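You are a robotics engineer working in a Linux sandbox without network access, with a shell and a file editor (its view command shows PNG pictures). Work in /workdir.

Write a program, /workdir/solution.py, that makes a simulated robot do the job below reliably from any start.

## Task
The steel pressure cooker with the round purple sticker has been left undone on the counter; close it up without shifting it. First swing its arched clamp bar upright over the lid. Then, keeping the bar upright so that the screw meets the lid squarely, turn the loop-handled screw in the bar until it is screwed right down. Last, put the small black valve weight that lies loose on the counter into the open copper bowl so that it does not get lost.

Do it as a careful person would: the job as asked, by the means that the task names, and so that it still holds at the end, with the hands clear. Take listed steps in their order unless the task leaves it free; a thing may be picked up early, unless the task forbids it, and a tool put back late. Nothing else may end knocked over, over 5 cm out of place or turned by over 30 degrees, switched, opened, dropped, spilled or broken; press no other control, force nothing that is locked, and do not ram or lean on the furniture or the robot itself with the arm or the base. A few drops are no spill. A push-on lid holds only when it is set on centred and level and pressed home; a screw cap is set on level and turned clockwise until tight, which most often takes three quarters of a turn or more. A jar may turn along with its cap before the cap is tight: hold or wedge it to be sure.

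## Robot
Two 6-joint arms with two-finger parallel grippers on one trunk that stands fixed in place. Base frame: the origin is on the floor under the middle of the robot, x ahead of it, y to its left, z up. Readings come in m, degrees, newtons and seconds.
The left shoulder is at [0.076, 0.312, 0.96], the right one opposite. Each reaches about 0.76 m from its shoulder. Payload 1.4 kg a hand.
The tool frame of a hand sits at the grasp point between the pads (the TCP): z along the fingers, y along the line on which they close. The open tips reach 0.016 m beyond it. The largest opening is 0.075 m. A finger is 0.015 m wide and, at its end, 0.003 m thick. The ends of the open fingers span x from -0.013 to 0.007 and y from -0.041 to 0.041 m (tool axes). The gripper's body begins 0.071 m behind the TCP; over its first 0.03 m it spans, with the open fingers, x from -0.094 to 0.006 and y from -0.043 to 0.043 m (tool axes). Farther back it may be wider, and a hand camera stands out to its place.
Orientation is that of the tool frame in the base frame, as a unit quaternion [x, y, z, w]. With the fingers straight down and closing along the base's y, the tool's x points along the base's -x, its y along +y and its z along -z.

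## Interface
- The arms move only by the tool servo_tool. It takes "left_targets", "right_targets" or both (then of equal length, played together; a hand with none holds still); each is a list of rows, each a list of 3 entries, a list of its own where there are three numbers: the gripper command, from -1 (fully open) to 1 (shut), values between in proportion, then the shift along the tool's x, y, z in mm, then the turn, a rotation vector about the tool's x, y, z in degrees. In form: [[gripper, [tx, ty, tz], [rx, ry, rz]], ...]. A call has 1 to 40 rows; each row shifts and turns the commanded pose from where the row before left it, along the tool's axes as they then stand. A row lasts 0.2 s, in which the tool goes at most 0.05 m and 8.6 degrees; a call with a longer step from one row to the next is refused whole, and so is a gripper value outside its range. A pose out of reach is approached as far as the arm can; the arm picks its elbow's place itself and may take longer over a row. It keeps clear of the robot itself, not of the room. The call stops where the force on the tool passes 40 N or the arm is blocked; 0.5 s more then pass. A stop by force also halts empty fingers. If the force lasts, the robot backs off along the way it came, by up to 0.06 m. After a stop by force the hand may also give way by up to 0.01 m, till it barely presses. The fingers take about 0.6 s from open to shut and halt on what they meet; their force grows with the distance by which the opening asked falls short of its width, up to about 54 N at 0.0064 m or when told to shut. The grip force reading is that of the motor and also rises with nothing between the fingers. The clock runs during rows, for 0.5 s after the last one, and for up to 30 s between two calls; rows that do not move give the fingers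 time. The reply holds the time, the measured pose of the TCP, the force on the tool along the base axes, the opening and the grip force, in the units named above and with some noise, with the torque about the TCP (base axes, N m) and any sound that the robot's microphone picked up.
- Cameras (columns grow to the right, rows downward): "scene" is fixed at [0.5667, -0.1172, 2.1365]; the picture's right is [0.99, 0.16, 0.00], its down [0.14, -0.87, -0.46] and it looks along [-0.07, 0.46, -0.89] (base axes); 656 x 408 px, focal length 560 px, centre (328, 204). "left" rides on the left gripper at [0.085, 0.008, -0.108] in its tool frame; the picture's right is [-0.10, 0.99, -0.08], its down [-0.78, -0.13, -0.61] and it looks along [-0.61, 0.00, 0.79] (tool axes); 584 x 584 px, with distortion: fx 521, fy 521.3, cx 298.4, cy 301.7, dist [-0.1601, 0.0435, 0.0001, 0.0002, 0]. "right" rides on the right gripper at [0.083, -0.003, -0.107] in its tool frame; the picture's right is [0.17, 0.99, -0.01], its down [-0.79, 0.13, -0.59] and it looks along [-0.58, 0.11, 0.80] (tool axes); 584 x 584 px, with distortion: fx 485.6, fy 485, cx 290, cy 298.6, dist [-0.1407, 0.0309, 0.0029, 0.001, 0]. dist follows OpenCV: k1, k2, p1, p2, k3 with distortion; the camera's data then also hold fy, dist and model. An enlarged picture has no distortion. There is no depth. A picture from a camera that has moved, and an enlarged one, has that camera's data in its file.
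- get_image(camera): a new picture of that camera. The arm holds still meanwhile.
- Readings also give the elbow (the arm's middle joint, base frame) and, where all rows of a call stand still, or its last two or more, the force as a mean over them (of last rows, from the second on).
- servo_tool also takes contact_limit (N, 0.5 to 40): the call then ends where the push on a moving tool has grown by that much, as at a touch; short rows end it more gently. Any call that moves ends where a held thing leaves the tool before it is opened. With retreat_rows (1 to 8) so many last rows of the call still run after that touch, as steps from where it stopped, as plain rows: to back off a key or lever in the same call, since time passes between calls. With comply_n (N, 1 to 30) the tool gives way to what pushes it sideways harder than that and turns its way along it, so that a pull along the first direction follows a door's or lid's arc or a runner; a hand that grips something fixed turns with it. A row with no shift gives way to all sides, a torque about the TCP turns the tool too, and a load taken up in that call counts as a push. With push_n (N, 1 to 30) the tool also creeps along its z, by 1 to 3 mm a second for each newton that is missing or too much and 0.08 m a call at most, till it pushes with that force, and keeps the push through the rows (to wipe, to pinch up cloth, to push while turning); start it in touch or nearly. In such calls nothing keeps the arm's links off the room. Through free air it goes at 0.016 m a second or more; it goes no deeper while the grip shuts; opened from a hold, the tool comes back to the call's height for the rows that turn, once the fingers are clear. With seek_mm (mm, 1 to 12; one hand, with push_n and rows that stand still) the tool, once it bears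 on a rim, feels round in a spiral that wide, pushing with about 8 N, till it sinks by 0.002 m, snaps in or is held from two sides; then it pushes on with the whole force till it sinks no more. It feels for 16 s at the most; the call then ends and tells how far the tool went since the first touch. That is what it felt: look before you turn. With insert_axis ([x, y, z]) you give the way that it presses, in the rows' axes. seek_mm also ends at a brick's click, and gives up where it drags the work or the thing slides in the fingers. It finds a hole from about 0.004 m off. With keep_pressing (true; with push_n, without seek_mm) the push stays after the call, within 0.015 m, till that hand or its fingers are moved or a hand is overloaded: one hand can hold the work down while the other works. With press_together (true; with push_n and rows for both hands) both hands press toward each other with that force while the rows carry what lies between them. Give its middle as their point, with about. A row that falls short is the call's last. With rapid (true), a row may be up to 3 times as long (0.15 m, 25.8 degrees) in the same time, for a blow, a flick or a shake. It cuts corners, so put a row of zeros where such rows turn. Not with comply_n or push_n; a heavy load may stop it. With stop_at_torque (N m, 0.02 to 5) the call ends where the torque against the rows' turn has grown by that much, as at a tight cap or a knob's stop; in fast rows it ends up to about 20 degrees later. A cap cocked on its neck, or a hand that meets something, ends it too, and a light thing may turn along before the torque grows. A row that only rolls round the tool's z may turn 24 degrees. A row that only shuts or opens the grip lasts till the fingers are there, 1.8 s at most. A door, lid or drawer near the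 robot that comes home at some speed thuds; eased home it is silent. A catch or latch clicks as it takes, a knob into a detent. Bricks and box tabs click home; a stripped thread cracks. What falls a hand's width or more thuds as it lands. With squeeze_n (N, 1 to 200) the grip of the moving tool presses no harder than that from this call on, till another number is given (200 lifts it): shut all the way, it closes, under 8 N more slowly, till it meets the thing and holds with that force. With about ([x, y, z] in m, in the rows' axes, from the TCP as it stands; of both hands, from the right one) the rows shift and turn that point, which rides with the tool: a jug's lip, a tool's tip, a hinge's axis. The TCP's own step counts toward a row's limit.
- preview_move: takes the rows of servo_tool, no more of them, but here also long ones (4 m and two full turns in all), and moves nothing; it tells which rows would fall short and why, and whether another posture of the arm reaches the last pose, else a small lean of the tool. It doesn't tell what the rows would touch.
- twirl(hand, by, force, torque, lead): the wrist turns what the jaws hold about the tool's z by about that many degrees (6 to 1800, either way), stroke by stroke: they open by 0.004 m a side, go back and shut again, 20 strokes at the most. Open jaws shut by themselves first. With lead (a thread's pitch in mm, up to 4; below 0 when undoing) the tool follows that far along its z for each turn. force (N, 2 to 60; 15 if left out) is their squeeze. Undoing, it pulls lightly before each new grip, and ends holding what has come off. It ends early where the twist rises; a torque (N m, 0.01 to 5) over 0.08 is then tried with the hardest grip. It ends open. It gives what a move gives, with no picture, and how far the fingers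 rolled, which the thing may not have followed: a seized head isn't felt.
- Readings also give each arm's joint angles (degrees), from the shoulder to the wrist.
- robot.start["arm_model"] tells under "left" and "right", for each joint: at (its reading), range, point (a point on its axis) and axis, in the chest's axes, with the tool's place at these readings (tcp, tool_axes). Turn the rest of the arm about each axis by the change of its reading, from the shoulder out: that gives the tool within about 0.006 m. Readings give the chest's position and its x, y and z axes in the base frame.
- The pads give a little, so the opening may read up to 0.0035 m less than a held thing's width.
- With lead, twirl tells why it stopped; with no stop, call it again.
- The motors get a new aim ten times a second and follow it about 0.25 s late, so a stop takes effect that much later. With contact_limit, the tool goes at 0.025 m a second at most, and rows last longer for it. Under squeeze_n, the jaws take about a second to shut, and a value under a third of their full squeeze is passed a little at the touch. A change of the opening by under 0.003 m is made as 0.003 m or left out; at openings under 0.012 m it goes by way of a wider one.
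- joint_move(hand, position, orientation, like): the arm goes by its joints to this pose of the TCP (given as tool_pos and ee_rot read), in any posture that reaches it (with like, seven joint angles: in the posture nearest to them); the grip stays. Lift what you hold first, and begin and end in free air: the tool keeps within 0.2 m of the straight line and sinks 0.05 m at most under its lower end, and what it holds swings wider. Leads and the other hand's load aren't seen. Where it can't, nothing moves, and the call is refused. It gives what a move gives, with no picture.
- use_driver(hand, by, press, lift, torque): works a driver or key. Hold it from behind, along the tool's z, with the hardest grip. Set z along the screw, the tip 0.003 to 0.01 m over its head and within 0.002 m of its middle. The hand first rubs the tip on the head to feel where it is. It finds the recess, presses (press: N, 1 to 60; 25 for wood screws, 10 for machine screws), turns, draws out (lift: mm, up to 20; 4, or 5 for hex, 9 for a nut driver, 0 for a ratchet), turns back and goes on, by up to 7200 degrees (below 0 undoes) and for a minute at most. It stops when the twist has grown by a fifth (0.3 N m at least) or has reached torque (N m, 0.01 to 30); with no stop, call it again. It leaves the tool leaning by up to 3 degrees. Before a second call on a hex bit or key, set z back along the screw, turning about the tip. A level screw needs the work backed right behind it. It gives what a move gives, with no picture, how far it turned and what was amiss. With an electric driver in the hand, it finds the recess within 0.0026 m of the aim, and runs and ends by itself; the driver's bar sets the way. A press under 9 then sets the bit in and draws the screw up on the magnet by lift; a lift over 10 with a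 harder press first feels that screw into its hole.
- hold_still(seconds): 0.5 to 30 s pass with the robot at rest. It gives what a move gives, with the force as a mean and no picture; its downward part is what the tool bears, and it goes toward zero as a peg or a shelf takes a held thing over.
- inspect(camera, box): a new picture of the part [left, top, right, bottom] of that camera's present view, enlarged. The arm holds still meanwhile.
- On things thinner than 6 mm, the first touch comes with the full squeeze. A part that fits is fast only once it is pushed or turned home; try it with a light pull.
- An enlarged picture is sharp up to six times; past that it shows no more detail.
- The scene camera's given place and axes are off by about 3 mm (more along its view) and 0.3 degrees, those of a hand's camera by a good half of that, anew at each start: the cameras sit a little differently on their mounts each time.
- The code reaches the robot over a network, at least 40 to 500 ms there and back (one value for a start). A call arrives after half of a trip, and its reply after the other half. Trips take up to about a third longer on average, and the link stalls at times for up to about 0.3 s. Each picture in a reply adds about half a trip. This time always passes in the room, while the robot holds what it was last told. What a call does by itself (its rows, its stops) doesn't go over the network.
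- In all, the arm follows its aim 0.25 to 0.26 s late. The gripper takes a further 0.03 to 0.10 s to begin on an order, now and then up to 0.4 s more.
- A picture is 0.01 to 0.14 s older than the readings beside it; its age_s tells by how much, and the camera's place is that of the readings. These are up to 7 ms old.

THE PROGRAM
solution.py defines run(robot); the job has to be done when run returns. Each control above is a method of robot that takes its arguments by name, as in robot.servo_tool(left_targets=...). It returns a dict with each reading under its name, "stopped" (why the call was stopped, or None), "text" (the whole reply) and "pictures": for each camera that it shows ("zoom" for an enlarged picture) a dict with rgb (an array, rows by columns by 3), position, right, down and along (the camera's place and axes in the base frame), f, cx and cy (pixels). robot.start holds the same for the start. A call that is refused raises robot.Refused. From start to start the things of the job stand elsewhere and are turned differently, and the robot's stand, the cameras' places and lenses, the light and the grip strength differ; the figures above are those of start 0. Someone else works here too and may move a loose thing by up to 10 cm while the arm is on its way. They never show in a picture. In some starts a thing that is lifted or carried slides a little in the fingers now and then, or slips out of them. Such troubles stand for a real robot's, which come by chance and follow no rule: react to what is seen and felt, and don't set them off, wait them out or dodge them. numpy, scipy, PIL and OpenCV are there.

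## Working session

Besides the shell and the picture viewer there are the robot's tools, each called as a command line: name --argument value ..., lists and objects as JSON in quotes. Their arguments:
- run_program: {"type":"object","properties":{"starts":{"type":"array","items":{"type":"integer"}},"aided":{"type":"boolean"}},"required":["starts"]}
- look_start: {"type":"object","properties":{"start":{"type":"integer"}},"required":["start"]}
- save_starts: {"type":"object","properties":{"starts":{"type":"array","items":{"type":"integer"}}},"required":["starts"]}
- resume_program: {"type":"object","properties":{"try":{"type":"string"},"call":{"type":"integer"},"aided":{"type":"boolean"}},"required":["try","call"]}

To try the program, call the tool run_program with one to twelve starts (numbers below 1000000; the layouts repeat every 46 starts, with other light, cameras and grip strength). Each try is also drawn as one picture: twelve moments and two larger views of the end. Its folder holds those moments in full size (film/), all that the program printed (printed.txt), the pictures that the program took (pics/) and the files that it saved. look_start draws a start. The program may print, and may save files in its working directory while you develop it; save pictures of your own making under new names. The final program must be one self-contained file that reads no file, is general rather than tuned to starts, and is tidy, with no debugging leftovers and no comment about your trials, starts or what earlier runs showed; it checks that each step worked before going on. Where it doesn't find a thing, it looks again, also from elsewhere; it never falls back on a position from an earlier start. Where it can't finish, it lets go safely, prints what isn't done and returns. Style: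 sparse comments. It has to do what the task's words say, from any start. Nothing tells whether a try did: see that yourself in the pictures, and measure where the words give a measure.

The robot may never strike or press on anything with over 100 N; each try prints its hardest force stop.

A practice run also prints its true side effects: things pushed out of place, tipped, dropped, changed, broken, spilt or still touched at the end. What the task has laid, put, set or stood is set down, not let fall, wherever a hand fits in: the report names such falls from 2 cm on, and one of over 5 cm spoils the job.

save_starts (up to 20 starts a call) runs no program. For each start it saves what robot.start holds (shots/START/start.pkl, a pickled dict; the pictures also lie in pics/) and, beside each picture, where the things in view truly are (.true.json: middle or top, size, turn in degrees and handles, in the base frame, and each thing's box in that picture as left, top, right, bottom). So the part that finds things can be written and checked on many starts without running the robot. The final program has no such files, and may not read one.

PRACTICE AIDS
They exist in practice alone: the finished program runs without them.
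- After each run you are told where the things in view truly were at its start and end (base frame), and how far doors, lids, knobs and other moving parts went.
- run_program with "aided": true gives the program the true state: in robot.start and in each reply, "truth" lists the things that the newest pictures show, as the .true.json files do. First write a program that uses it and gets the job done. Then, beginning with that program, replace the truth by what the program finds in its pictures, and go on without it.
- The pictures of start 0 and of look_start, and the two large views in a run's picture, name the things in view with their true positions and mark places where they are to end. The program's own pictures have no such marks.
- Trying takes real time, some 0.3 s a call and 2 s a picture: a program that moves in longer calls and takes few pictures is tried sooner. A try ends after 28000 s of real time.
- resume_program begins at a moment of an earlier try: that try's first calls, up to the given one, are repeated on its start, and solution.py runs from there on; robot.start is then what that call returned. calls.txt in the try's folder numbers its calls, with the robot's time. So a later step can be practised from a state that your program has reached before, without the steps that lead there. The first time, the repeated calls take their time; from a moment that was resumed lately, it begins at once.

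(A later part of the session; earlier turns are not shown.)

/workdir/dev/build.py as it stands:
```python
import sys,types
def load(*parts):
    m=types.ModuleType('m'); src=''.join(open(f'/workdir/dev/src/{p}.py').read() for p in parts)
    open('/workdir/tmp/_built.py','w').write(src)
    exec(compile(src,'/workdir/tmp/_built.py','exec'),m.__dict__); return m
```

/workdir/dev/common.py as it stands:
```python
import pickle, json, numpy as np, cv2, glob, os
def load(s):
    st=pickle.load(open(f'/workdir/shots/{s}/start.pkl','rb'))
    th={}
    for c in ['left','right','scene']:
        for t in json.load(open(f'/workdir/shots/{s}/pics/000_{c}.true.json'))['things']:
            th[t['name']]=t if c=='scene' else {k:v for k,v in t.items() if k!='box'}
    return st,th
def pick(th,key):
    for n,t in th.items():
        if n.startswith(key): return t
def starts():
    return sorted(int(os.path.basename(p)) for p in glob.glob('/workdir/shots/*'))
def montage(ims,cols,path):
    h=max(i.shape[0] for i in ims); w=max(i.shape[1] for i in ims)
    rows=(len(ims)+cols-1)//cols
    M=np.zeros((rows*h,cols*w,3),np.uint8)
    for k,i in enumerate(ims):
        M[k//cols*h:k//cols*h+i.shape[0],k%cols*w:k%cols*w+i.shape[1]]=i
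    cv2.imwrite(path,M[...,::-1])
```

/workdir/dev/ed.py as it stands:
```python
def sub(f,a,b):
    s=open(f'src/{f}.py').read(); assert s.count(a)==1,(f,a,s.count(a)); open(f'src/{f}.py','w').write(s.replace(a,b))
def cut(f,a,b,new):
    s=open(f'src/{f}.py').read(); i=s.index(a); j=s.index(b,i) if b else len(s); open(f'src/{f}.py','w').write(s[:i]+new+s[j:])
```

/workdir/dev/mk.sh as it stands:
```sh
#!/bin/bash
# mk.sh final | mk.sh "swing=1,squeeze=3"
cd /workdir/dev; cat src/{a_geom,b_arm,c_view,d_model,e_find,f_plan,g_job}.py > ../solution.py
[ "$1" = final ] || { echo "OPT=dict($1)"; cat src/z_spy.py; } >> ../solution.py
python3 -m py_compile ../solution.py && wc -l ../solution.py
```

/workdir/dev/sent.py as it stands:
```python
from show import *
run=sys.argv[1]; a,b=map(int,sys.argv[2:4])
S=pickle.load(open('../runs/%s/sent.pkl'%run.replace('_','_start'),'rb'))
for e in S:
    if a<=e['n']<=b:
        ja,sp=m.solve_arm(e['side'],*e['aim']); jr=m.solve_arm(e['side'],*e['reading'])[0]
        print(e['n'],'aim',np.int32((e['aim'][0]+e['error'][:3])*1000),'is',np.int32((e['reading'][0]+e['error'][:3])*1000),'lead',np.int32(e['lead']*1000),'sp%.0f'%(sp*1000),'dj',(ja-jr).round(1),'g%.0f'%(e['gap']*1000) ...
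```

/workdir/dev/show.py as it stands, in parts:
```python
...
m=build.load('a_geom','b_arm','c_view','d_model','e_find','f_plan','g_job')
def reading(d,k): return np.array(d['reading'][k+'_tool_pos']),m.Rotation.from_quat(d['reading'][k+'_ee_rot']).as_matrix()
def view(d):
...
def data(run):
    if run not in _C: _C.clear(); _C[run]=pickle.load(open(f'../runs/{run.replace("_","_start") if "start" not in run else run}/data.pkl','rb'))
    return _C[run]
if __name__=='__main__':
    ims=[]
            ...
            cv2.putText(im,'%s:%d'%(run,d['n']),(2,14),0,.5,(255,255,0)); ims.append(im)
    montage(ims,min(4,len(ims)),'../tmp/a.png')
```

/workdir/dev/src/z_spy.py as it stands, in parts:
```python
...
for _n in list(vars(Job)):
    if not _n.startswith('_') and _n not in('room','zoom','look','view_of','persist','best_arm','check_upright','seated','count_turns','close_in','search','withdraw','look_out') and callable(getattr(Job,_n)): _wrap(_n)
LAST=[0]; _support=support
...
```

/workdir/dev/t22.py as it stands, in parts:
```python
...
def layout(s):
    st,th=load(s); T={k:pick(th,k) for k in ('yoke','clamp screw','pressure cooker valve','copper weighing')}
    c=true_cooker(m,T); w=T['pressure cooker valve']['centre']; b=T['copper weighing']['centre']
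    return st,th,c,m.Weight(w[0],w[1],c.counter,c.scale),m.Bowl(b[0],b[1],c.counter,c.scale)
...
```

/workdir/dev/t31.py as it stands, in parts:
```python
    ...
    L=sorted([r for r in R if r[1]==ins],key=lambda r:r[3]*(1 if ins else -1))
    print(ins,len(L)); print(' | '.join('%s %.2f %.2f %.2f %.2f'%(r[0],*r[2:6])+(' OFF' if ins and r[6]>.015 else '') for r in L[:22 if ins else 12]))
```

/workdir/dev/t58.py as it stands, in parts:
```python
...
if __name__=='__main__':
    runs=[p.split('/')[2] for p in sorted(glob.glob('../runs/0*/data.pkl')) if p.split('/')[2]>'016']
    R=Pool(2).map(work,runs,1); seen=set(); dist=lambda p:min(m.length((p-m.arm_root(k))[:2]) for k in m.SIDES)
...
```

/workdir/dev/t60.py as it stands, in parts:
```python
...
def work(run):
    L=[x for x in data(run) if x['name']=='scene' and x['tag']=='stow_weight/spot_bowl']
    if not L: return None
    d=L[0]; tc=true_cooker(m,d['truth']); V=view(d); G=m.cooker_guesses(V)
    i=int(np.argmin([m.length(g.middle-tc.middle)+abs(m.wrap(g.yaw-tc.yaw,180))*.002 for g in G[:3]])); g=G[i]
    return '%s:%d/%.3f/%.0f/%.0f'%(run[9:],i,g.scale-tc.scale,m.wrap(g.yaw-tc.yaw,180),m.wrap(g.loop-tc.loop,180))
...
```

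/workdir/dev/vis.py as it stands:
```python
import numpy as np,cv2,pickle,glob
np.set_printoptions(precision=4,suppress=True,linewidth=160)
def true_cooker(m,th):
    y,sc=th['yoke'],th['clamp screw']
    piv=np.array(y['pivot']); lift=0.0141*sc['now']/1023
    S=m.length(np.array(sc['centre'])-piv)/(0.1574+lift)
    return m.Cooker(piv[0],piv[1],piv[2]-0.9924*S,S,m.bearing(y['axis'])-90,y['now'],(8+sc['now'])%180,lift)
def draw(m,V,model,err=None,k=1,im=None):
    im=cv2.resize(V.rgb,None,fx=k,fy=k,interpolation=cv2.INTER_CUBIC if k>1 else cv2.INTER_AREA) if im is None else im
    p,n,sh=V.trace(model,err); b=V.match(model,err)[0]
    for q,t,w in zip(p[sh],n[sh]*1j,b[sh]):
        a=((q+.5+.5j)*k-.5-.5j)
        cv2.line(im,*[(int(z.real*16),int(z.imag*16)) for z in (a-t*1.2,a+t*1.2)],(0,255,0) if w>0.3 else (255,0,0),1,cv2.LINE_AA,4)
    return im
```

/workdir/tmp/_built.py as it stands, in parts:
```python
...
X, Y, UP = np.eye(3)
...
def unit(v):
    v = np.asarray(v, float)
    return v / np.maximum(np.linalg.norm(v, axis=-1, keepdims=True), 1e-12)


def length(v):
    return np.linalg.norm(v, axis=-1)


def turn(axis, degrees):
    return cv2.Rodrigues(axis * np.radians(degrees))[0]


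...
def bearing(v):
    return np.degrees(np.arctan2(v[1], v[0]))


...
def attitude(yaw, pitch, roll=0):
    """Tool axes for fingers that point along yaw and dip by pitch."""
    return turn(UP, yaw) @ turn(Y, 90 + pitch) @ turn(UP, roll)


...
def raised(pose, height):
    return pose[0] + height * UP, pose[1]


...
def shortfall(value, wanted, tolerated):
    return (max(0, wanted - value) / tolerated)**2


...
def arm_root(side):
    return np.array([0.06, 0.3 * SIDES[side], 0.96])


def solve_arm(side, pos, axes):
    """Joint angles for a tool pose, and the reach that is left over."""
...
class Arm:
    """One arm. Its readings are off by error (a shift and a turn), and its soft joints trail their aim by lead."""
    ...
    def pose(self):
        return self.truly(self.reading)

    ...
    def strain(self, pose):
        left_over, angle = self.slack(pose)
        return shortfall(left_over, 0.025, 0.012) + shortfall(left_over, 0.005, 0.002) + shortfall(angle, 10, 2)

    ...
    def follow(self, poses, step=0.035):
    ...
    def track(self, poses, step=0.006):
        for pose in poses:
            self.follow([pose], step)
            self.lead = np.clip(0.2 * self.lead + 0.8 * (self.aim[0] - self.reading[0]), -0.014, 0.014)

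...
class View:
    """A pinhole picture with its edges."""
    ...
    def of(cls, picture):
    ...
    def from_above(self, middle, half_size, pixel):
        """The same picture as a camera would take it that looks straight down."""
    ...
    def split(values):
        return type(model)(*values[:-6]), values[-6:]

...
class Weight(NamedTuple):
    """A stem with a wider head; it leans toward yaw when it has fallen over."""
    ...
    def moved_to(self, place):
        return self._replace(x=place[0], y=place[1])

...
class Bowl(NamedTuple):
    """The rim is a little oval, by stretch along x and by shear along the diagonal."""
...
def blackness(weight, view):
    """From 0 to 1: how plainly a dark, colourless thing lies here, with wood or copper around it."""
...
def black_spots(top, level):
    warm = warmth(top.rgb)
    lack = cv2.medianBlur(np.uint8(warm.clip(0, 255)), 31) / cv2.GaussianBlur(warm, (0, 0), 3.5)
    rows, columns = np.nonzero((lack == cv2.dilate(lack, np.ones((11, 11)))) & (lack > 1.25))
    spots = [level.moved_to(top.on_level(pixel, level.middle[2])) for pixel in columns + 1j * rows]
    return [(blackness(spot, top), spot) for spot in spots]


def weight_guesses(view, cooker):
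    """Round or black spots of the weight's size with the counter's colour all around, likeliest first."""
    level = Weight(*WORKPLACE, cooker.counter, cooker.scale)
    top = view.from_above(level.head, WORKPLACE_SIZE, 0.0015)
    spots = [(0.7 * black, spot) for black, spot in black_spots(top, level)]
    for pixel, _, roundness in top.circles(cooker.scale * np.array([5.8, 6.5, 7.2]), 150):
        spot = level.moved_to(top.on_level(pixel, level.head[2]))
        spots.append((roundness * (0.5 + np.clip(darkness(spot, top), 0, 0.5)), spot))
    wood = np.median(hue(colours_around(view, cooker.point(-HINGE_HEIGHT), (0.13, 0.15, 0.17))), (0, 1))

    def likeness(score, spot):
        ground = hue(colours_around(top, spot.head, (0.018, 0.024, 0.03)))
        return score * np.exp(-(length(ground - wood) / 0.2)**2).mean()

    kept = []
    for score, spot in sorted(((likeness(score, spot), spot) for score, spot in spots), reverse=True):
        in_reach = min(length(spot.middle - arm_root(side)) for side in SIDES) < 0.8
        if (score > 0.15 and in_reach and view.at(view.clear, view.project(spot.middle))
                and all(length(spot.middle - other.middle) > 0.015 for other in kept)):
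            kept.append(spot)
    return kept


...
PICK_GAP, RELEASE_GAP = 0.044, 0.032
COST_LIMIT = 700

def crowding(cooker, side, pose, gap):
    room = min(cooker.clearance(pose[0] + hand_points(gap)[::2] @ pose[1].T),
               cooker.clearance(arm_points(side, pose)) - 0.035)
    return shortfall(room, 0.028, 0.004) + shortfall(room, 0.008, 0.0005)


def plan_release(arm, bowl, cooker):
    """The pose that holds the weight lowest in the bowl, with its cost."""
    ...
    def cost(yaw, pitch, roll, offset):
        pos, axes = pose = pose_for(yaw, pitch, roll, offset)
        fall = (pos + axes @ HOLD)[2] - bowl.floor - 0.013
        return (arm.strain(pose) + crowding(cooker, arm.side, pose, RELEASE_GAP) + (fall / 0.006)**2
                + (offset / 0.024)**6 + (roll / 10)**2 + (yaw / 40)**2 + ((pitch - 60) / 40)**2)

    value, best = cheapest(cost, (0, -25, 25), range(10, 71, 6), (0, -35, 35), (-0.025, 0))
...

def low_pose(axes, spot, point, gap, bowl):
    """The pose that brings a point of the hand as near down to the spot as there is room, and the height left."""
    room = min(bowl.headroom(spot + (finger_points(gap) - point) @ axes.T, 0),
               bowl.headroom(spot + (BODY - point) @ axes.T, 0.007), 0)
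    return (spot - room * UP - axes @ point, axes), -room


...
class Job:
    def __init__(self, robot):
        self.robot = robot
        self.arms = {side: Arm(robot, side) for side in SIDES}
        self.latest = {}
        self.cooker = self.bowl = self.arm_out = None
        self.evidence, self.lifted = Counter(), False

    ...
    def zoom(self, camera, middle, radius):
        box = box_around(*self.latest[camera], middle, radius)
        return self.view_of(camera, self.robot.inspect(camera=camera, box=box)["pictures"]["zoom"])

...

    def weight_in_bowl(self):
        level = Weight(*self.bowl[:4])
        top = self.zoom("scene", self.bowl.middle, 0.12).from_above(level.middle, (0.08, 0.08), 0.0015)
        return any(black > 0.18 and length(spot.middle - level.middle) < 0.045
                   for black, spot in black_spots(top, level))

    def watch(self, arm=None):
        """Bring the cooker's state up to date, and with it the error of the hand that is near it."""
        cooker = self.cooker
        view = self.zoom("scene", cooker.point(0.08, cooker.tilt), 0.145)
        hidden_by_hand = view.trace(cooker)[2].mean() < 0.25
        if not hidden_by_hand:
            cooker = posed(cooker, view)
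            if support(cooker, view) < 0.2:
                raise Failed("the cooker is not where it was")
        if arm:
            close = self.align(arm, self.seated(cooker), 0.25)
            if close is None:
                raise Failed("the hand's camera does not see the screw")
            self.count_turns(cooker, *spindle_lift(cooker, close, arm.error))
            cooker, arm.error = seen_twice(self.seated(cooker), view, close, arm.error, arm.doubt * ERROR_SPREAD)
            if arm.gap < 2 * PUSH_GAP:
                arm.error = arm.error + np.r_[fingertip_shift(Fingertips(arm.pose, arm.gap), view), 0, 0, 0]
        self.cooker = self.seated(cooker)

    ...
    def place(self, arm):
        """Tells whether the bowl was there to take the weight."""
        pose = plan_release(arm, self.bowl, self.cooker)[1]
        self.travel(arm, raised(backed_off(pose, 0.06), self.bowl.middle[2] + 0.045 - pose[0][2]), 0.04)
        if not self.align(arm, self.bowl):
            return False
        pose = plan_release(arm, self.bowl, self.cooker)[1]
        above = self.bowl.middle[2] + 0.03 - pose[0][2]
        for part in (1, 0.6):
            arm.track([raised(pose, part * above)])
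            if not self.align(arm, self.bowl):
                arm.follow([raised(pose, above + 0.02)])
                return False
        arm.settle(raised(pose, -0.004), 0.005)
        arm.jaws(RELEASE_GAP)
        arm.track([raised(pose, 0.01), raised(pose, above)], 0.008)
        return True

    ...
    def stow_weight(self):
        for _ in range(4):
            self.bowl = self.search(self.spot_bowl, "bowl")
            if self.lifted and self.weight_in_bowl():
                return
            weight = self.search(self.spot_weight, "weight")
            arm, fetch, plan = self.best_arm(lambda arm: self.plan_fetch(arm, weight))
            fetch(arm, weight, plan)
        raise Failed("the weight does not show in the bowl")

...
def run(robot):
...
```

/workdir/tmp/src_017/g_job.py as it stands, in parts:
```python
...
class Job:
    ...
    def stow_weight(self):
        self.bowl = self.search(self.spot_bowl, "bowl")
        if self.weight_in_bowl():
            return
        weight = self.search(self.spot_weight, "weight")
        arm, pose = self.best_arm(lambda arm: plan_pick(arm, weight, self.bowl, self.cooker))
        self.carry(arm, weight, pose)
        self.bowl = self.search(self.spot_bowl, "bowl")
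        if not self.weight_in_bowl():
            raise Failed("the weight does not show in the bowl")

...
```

View /workdir/tmp/a.png

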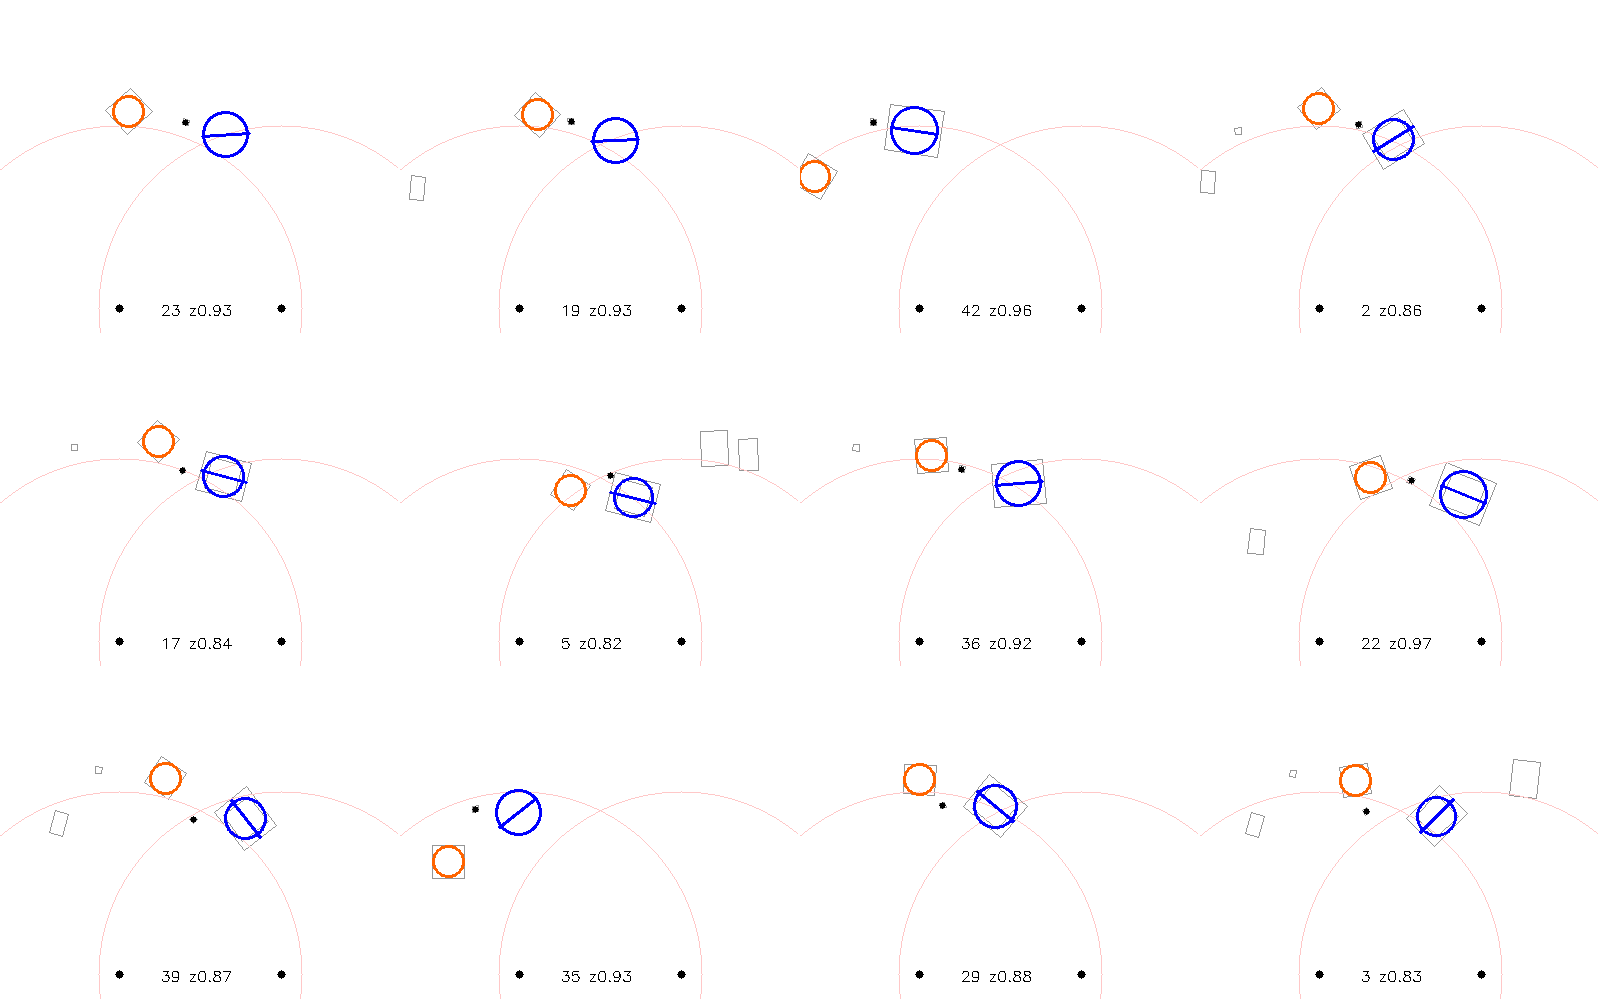

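```bash
cd /workdir/dev; export OMP_NUM_THREADS=1 OPENBLAS_NUM_THREADS=1; sed -i 's/b=V.match(model,err)\[0\]/b=V.nearby_edges(p,n,1.2)[1]*sh/' vis.py; python3 show.py 025_67:220,229 025_62:219; sed -n 3,12p ../runs/025_start64/log.txt | cut -c1-120; python3 sent.py 025_64 19 25; sed -n '/ 19[0-9] /,/ 205 /p' ../runs/025_start59/log.txt | cut -c1-110
```

```text
 spot_cooker 8  sup 0.71 [0.649, -0.041, 0.0, 0.941, 214.305, 70.11, 131.224, 0.014] 
 spot_bowl 10  sup 0.67 [0.767, 0.241, 0.847, 0.941, -0.001, 0.003] 
  travel 12  left [56, 38, 115, -68, 124, -66] gap 27.5 
  watch 14 seen 70.0/1023(lift+8) true 70/1023/0mm/0 err [-5, 2, 5] [-18, -1, 1] sup 0.50 
  align 18  err [-8, 0, 4] [-24, -3, 1] sup 0.60 Cooker 
  align 20  err [-8, -1, 4] [-25, -2, 0] sup 0.53 Cooker 
   watch 24 seen 69.3/997(lift+8) true 69/999/1mm/4 sup 0.60 
STOP 25 stopped in row 5 (left hand): the held thing left the tool; the commanded pose is now the measured o
  lift_bar 25  FAILED stopped in row 5 (left hand): the held thing left the tool; the commanded pose is now the measured
 swing_bar 30  FAILED stopped in row 5 (left hand): the held thing left the tool; the commanded pose is now the measured
19 aim [517 -97 972] is [515 -96 977] lead [ 1  0 -3] sp135 dj [-0.2  0.7 -0.7  0.7 -0.2 -0. ] g28
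21 aim [ 545 -107  973] is [ 540 -107  975] lead [ 2  0 -4] sp110 dj [-0.4  0.6 -0.8  0.4 -0.5 -0.1] g28
22 aim [ 546 -106  975] is [ 544 -105  976] lead [ 3  0 -2] sp109 dj [-0.2  0.2 -0.6  0.8 -0.2 -0. ] g28
23 aim [ 546 -106  975] is [ 544 -105  976] lead [ 2  0 -1] sp109 dj [-0.1  0.2 -0.4  0.2 -0.2  0.8] g10
25 aim [ 550  -92 1003] is [ 539 -103  973] lead [0 0 0] sp112 dj [-2.2 -5.2 -1.8  9.  -2.   8.9] g8
   watch 190 seen -0.3/17(lift+54) true -0/17/1mm/1 err [-15, 11, 11] [-22, -13, -34] sup 0.22 
   likely_seats 190  
   watch 193 seen -0.2/7(lift+54) true -0/7/1mm/1 err [-15, 12, 11] [-20, -12, -34] sup 0.25 
   likely_seats 193  
   watch 196 seen -0.2/2(lift+54) true -0/2/1mm/1 err [-15, 12, 11] [-19, -16, -32] sup 0.30 
   likely_seats 196  
   watch 199 seen -0.1/1(lift+56) true -0/0/1mm/1 err [-15, 13, 11] [-19, -22, -29] sup 0.27 
   likely_seats 199  
  stroke 201  skew 1 True
  watch 205 seen 0.8/4(lift+98) true 1/4/1mm/1 err [-15, 8, 9] [-21, -22, -40] sup 0.38 
```

View /workdir/tmp/a.png

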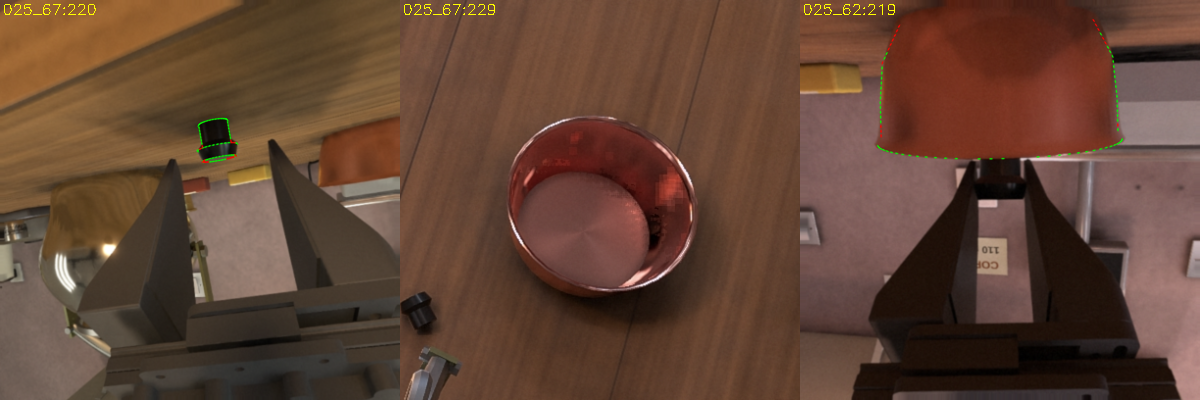

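```bash
cd /workdir/dev; export OMP_NUM_THREADS=1 OPENBLAS_NUM_THREADS=1; cat > t61.py <<'E'
import types
from t22 import *
from multiprocessing import Pool
def one(s):
    st,th,c,w,b=layout(s); u=c._replace(tilt=0,lift=0,loop=8); a=m.Arm(types.SimpleNamespace(start=st),'left'); out=[]
    for e in (0,-.012):
        a.error=np.array([e,0,0,0,0,0]); k,(p,R)=m.plan_release(a,b,u); out.append(((p+R@m.HOLD)[2]-b.floor-.013)*1000)
    return round(out[0]),round(out[1]),s,round(1000*m.length((b.middle-m.arm_root('left'))[:2])),round(-np.degrees(np.arcsin(R[2,2])))
print(sorted(Pool(2).map(one,range(46)))[::-1][:22])
E
python3 t61.py
cat > t62.py <<'E'
from show import *
from multiprocessing import Pool
def work(run):
    D=data(run); out=[]
    for d in D:
        if d['name']=='zoom' and (d['tag'].endswith('weight_in_bowl') or d['tag']=='stow_weight/spot_bowl' and 'model' in d):
            b=m.Bowl(*(d['model'][1] if 'model' in d else d['bowl'])[:4]); T=d['truth']
            inside=m.length(np.subtract(T['pressure cooker valve']['centre'],T['copper']['centre'])[:2])<.045
            out.append(dict(run=run,n=d['n'],tag=d['tag'],cam=d['cam'],bowl=tuple(b),inside=inside,off=np.subtract(T['pressure cooker valve']['centre'],T['copper']['centre'])))
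    return out
if __name__=='__main__':
    runs=[p.split('/')[2] for p in sorted(glob.glob('../runs/0*/data.pkl')) if p.split('/')[2]>'017']
    R=[r for r in Pool(2).map(work,runs,1) if r]; pickle.dump(R,open('../tmp/t62.pkl','wb')); print(len(R))
E
python3 t62.py
```

```text
[(48, 49, 33, 1017, -2), (45, 54, 16, 752, 17), (42, 53, 45, 765, 16), (36, 43, 32, 766, 22), (35, 38, 44, 714, 24), (35, 38, 24, 721, 24), (34, 39, 7, 755, 23), (34, 38, 23, 733, 24), (34, 37, 39, 748, 24), (33, 37, 17, 757, 24), (33, 36, 20, 683, 25), (32, 35, 19, 721, 25), (32, 35, 12, 750, 25), (31, 34, 2, 742, 25), (30, 34, 43, 697, 25), (29, 34, 40, 738, 25), (29, 33, 21, 736, 26), (29, 33, 13, 708, 26), (28, 33, 14, 741, 26), (27, 32, 38, 693, 27), (26, 29, 29, 722, 27), (26, 29, 3, 732, 27)]
80
```

```bash
cd /workdir/dev; export OMP_NUM_THREADS=1 OPENBLAS_NUM_THREADS=1; cat > t63.py <<'E'
from show import *
from multiprocessing import Pool
def work(run):
    L=[d for d in data(run) if d['tag'].endswith('place/align') and 'model' in d and d['truth']['pressure cooker valve']['n']==d['n']]
    if len(L)<2: return None
    d=L[-1]; k=d['name']; p,R=reading(d,k); e=d['result']; p=p+e[:3]; R=m.turn(e[3:],1)@R; b=m.Bowl(*d['model'][1]); T=d['truth']
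    tb=np.array(T['copper']['centre']); tb[2]+=0.0245*b.scale; tw=np.array(T['pressure cooker valve']['centre'])
    F=m.turn(m.UP,m.bearing(b.middle-m.arm_root(k)))
    est=(p+R@m.HOLD-b.middle)@F; tr=(tw-tb)@F
    return run[:3]+'_'+run[9:],np.r_[est[0]/b.scale,tr[0]/b.scale,tr-est,m.solve_arm(k,*reading(d,k))[1]]*1000,-np.degrees(np.arcsin(R[2,2]))
if __name__=='__main__':
    runs=[p.split('/')[2] for p in sorted(glob.glob('../runs/0*/data.pkl')) if p.split('/')[2]>'018']
    R=[r for r in Pool(2).map(work,runs,1) if r]; R.sort(key=lambda r:r[1][1])
    for r in R[:14]: print(r[0],np.round(r[1]),round(r[2]))
    A=np.array([r[1] for r in R]); print(len(A),np.round(np.median(A,0),1),np.round(A.std(0),1))
E
python3 t63.py
```

```text
025_62 [-38. -44.  -7.   2.  -4.   2.] 22
025_58 [-35. -43.  -8.   1.  -5.   7.] 25
018_45 [-38. -42.  -3.   3.  -6.   2.] 24
018_16 [-36. -41.  -5.   3.  -6.   1.] 22
021_29 [-24. -37. -12.   1.  -4.  10.] 28
025_63 [-33. -36.  -3.   0.  -5.   2.] 24
020_53 [-18. -36. -17.  -6. -13.   1.] 26
020_12 [-29. -36.  -6.   2.  -3.   7.] 26
020_60 [-25. -34.  -8.  -0.  -7.   6.] 28
018_17 [-30. -32.  -2.   1.  -3.   1.] 25
019_12 [-27. -31.  -4.   2.  -4.   4.] 26
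025_49 [-23. -29.  -5.   2.  -2.  11.] 29
022_29 [-21. -29.  -8.   2.  -7.   7.] 28
019_3 [-22. -26.  -4.  -2.  -5.   8.] 28
62 [-4.2 -5.1 -4.5  0.6 -3.7  2.3] [17.3 17.3  3.7  1.8  2.4  7.4]
```

```bash
cd /workdir/dev; export OMP_NUM_THREADS=1 OPENBLAS_NUM_THREADS=1; cat > t64.py <<'E'
from show import *
from multiprocessing import Pool
R=pickle.load(open('../tmp/t62.pkl','rb'))
def top(d):
    lv=m.Weight(*d['bowl']); return m.View.of(d['cam']).from_above(lv.middle,(.08,.08),.0015),lv
def work(i):
    r=R[i]; t0,l0=top(r[0]); out=[]
    for d in r:
        if d['inside'] and not d['tag'].endswith('in_bowl'): continue
        t,l=top(d); S=[(b,s) for b,s in m.black_spots(t,l) if m.length(s.middle-l.middle)<.045]
        b=max([x[0] for x in S]+[0]); df=max([x-m.blackness(s.moved_to(s.middle-l.middle+l0.middle),t0) for x,s in S]+[0])
        out.append((i,d['n'],d['inside'],d is r[0],b,df))
    return out
A=np.array(sum(Pool(2).map(work,range(len(R))),[]))
P,N=A[A[:,2]==1],A[A[:,2]==0]
print('pos',len(P),np.round(np.sort(P[:,4])[:8],2),np.round(np.sort(P[:,5])[:8],2))
print('neg',len(N),np.round(np.sort(N[:,4])[-14:],2),'later',int((N[:,3]==0).sum()),np.round(np.sort(N[:,5])[-8:],2))
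ims=[]
for a in list(P[np.argsort(P[:,5])[:6]])+list(N[N[:,3]==1][np.argsort(-N[N[:,3]==1][:,4])[:6]]):
    d=[x for x in R[int(a[0])] if x['n']==a[1]][0]; im=np.array(d['cam']['rgb']); h,w=im.shape[:2]; im=cv2.resize(im[h//5:-h//5,w//5:-w//5],(200,200))[...,::-1].copy()
    cv2.putText(im,'%s %.2f %.2f'%(d['run'][9:],a[4],a[5]),(2,12),0,.45,(0,255,255)); ims.append(im)
cv2.imwrite('../tmp/a.png',np.vstack([np.hstack(ims[:6]),np.hstack(ims[6:])]))
E
python3 t64.py
```

```text
pos 73 [0.26 0.3  0.3  0.36 0.37 0.39 0.42 0.48] [0.26 0.3  0.3  0.36 0.37 0.39 0.42 0.48]
neg 186 [0.2  0.21 0.21 0.21 0.22 0.23 0.23 0.24 0.24 0.24 0.24 0.25 0.27 0.3 ] later 106 [0.05 0.05 0.05 0.05 0.06 0.07 0.07 0.12]
```

View /workdir/tmp/a.png

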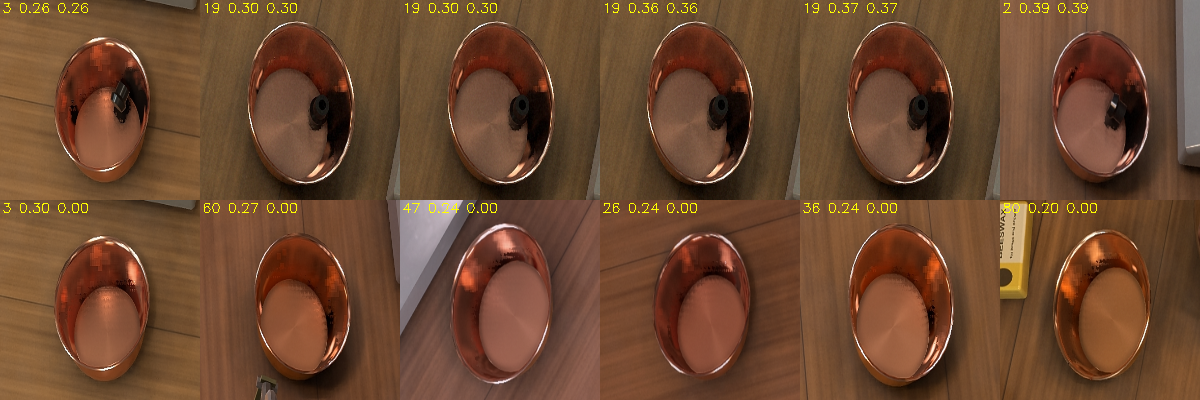

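```bash
cd /workdir/dev; export OMP_NUM_THREADS=1 OPENBLAS_NUM_THREADS=1; cat > e3.py <<'E'
from ed import *
sub('e_find','def weight_guesses(','''def bowl_floor(bowl, view):
    level = Weight(*bowl[:4])
    return view.from_above(level.middle, (0.08, 0.08), 0.0015), level


def newly_black(top, level, earlier_top, earlier_level):
    """Whether a black thing lies on the bowl's floor that is no mere reflection, which was there earlier too."""
    def earlier(spot):
        return blackness(spot.moved_to(spot.middle - level.middle + earlier_level.middle), earlier_top)

    return any(length(spot.middle - level.middle) < 0.045 and black - earlier(spot) > 0.18
               for black, spot in black_spots(top, level))


def weight_guesses(''')
cut('g_job','    def weight_in_bowl','    def watch(','''    def weight_in_bowl(self):
        floor = bowl_floor(self.bowl, self.zoom("scene", self.bowl.middle, 0.12))
        if not self.lifted:
            self.empty_floor = floor
        return newly_black(*floor, *self.empty_floor)

''')
sub('g_job','self.cooker = self.bowl = self.arm_out = None','self.cooker = self.bowl = self.empty_floor = self.arm_out = None')
sub('g_job','if self.lifted and self.weight_in_bowl():','if self.weight_in_bowl():')
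sub('f_plan','''        return (arm.strain(pose) + crowding(cooker, arm.side, pose, RELEASE_GAP) + (fall / 0.006)**2
''','''        return (arm.strain(pose) + crowding(cooker, arm.side, pose, RELEASE_GAP)
                + (fall / 0.006)**2 + shortfall(HIGHEST_FALL - fall, 0, 0.0005)
''')
sub('f_plan','COST_LIMIT = 700','HIGHEST_FALL = 0.039\nCOST_LIMIT = 700')
sub('f_plan','def low_pose(','''def poised(pose, height):
    """Above the pose, with the fingers a little more level so that they reach as far."""
    across = unit(np.cross(pose[1][:, 2], UP))
    return pose[0] + height * UP, turn(across, min(250 * height, 5)) @ pose[1]


def low_pose(''')
sub('g_job','arm.track([raised(pose, part * above)])','arm.track([poised(pose, part * above)])')
sub('g_job','arm.follow([raised(pose, above + 0.02)])','arm.follow([poised(pose, above + 0.02)])')
sub('g_job','arm.track([raised(pose, 0.01), raised(pose, above)], 0.008)','arm.track([poised(pose, 0.01), poised(pose, above)], 0.008)')
sub('z_spy',"'seated',","'seated','likely_seats',")
E
python3 e3.py; python3 t61.py; python3 -c "
from show import *
print(m.poised((np.zeros(3),m.attitude(20,22)),.02)[1][:,2],m.attitude(20,17)[:,2])"; ./mk.sh "attempts=5"
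```

```text
[(41, 43, 16, 752, 22), (40, 40, 45, 765, 23), (40, 40, 33, 1017, 1), (36, 39, 32, 766, 23), (35, 38, 44, 714, 24), (35, 38, 24, 721, 24), (35, 38, 23, 733, 24), (34, 39, 7, 755, 23), (34, 37, 39, 748, 24), (33, 37, 17, 757, 24), (33, 36, 20, 683, 25), (32, 35, 19, 721, 25), (32, 35, 12, 750, 25), (31, 34, 2, 742, 25), (30, 34, 43, 697, 25), (29, 34, 40, 738, 25), (29, 33, 13, 708, 26), (29, 32, 21, 736, 26), (28, 33, 14, 741, 26), (27, 30, 38, 693, 27), (26, 29, 29, 722, 27), (26, 29, 3, 732, 27)]
[ 0.8986  0.3271 -0.2924] [ 0.8986  0.3271 -0.2924]
1582 ../solution.py
```

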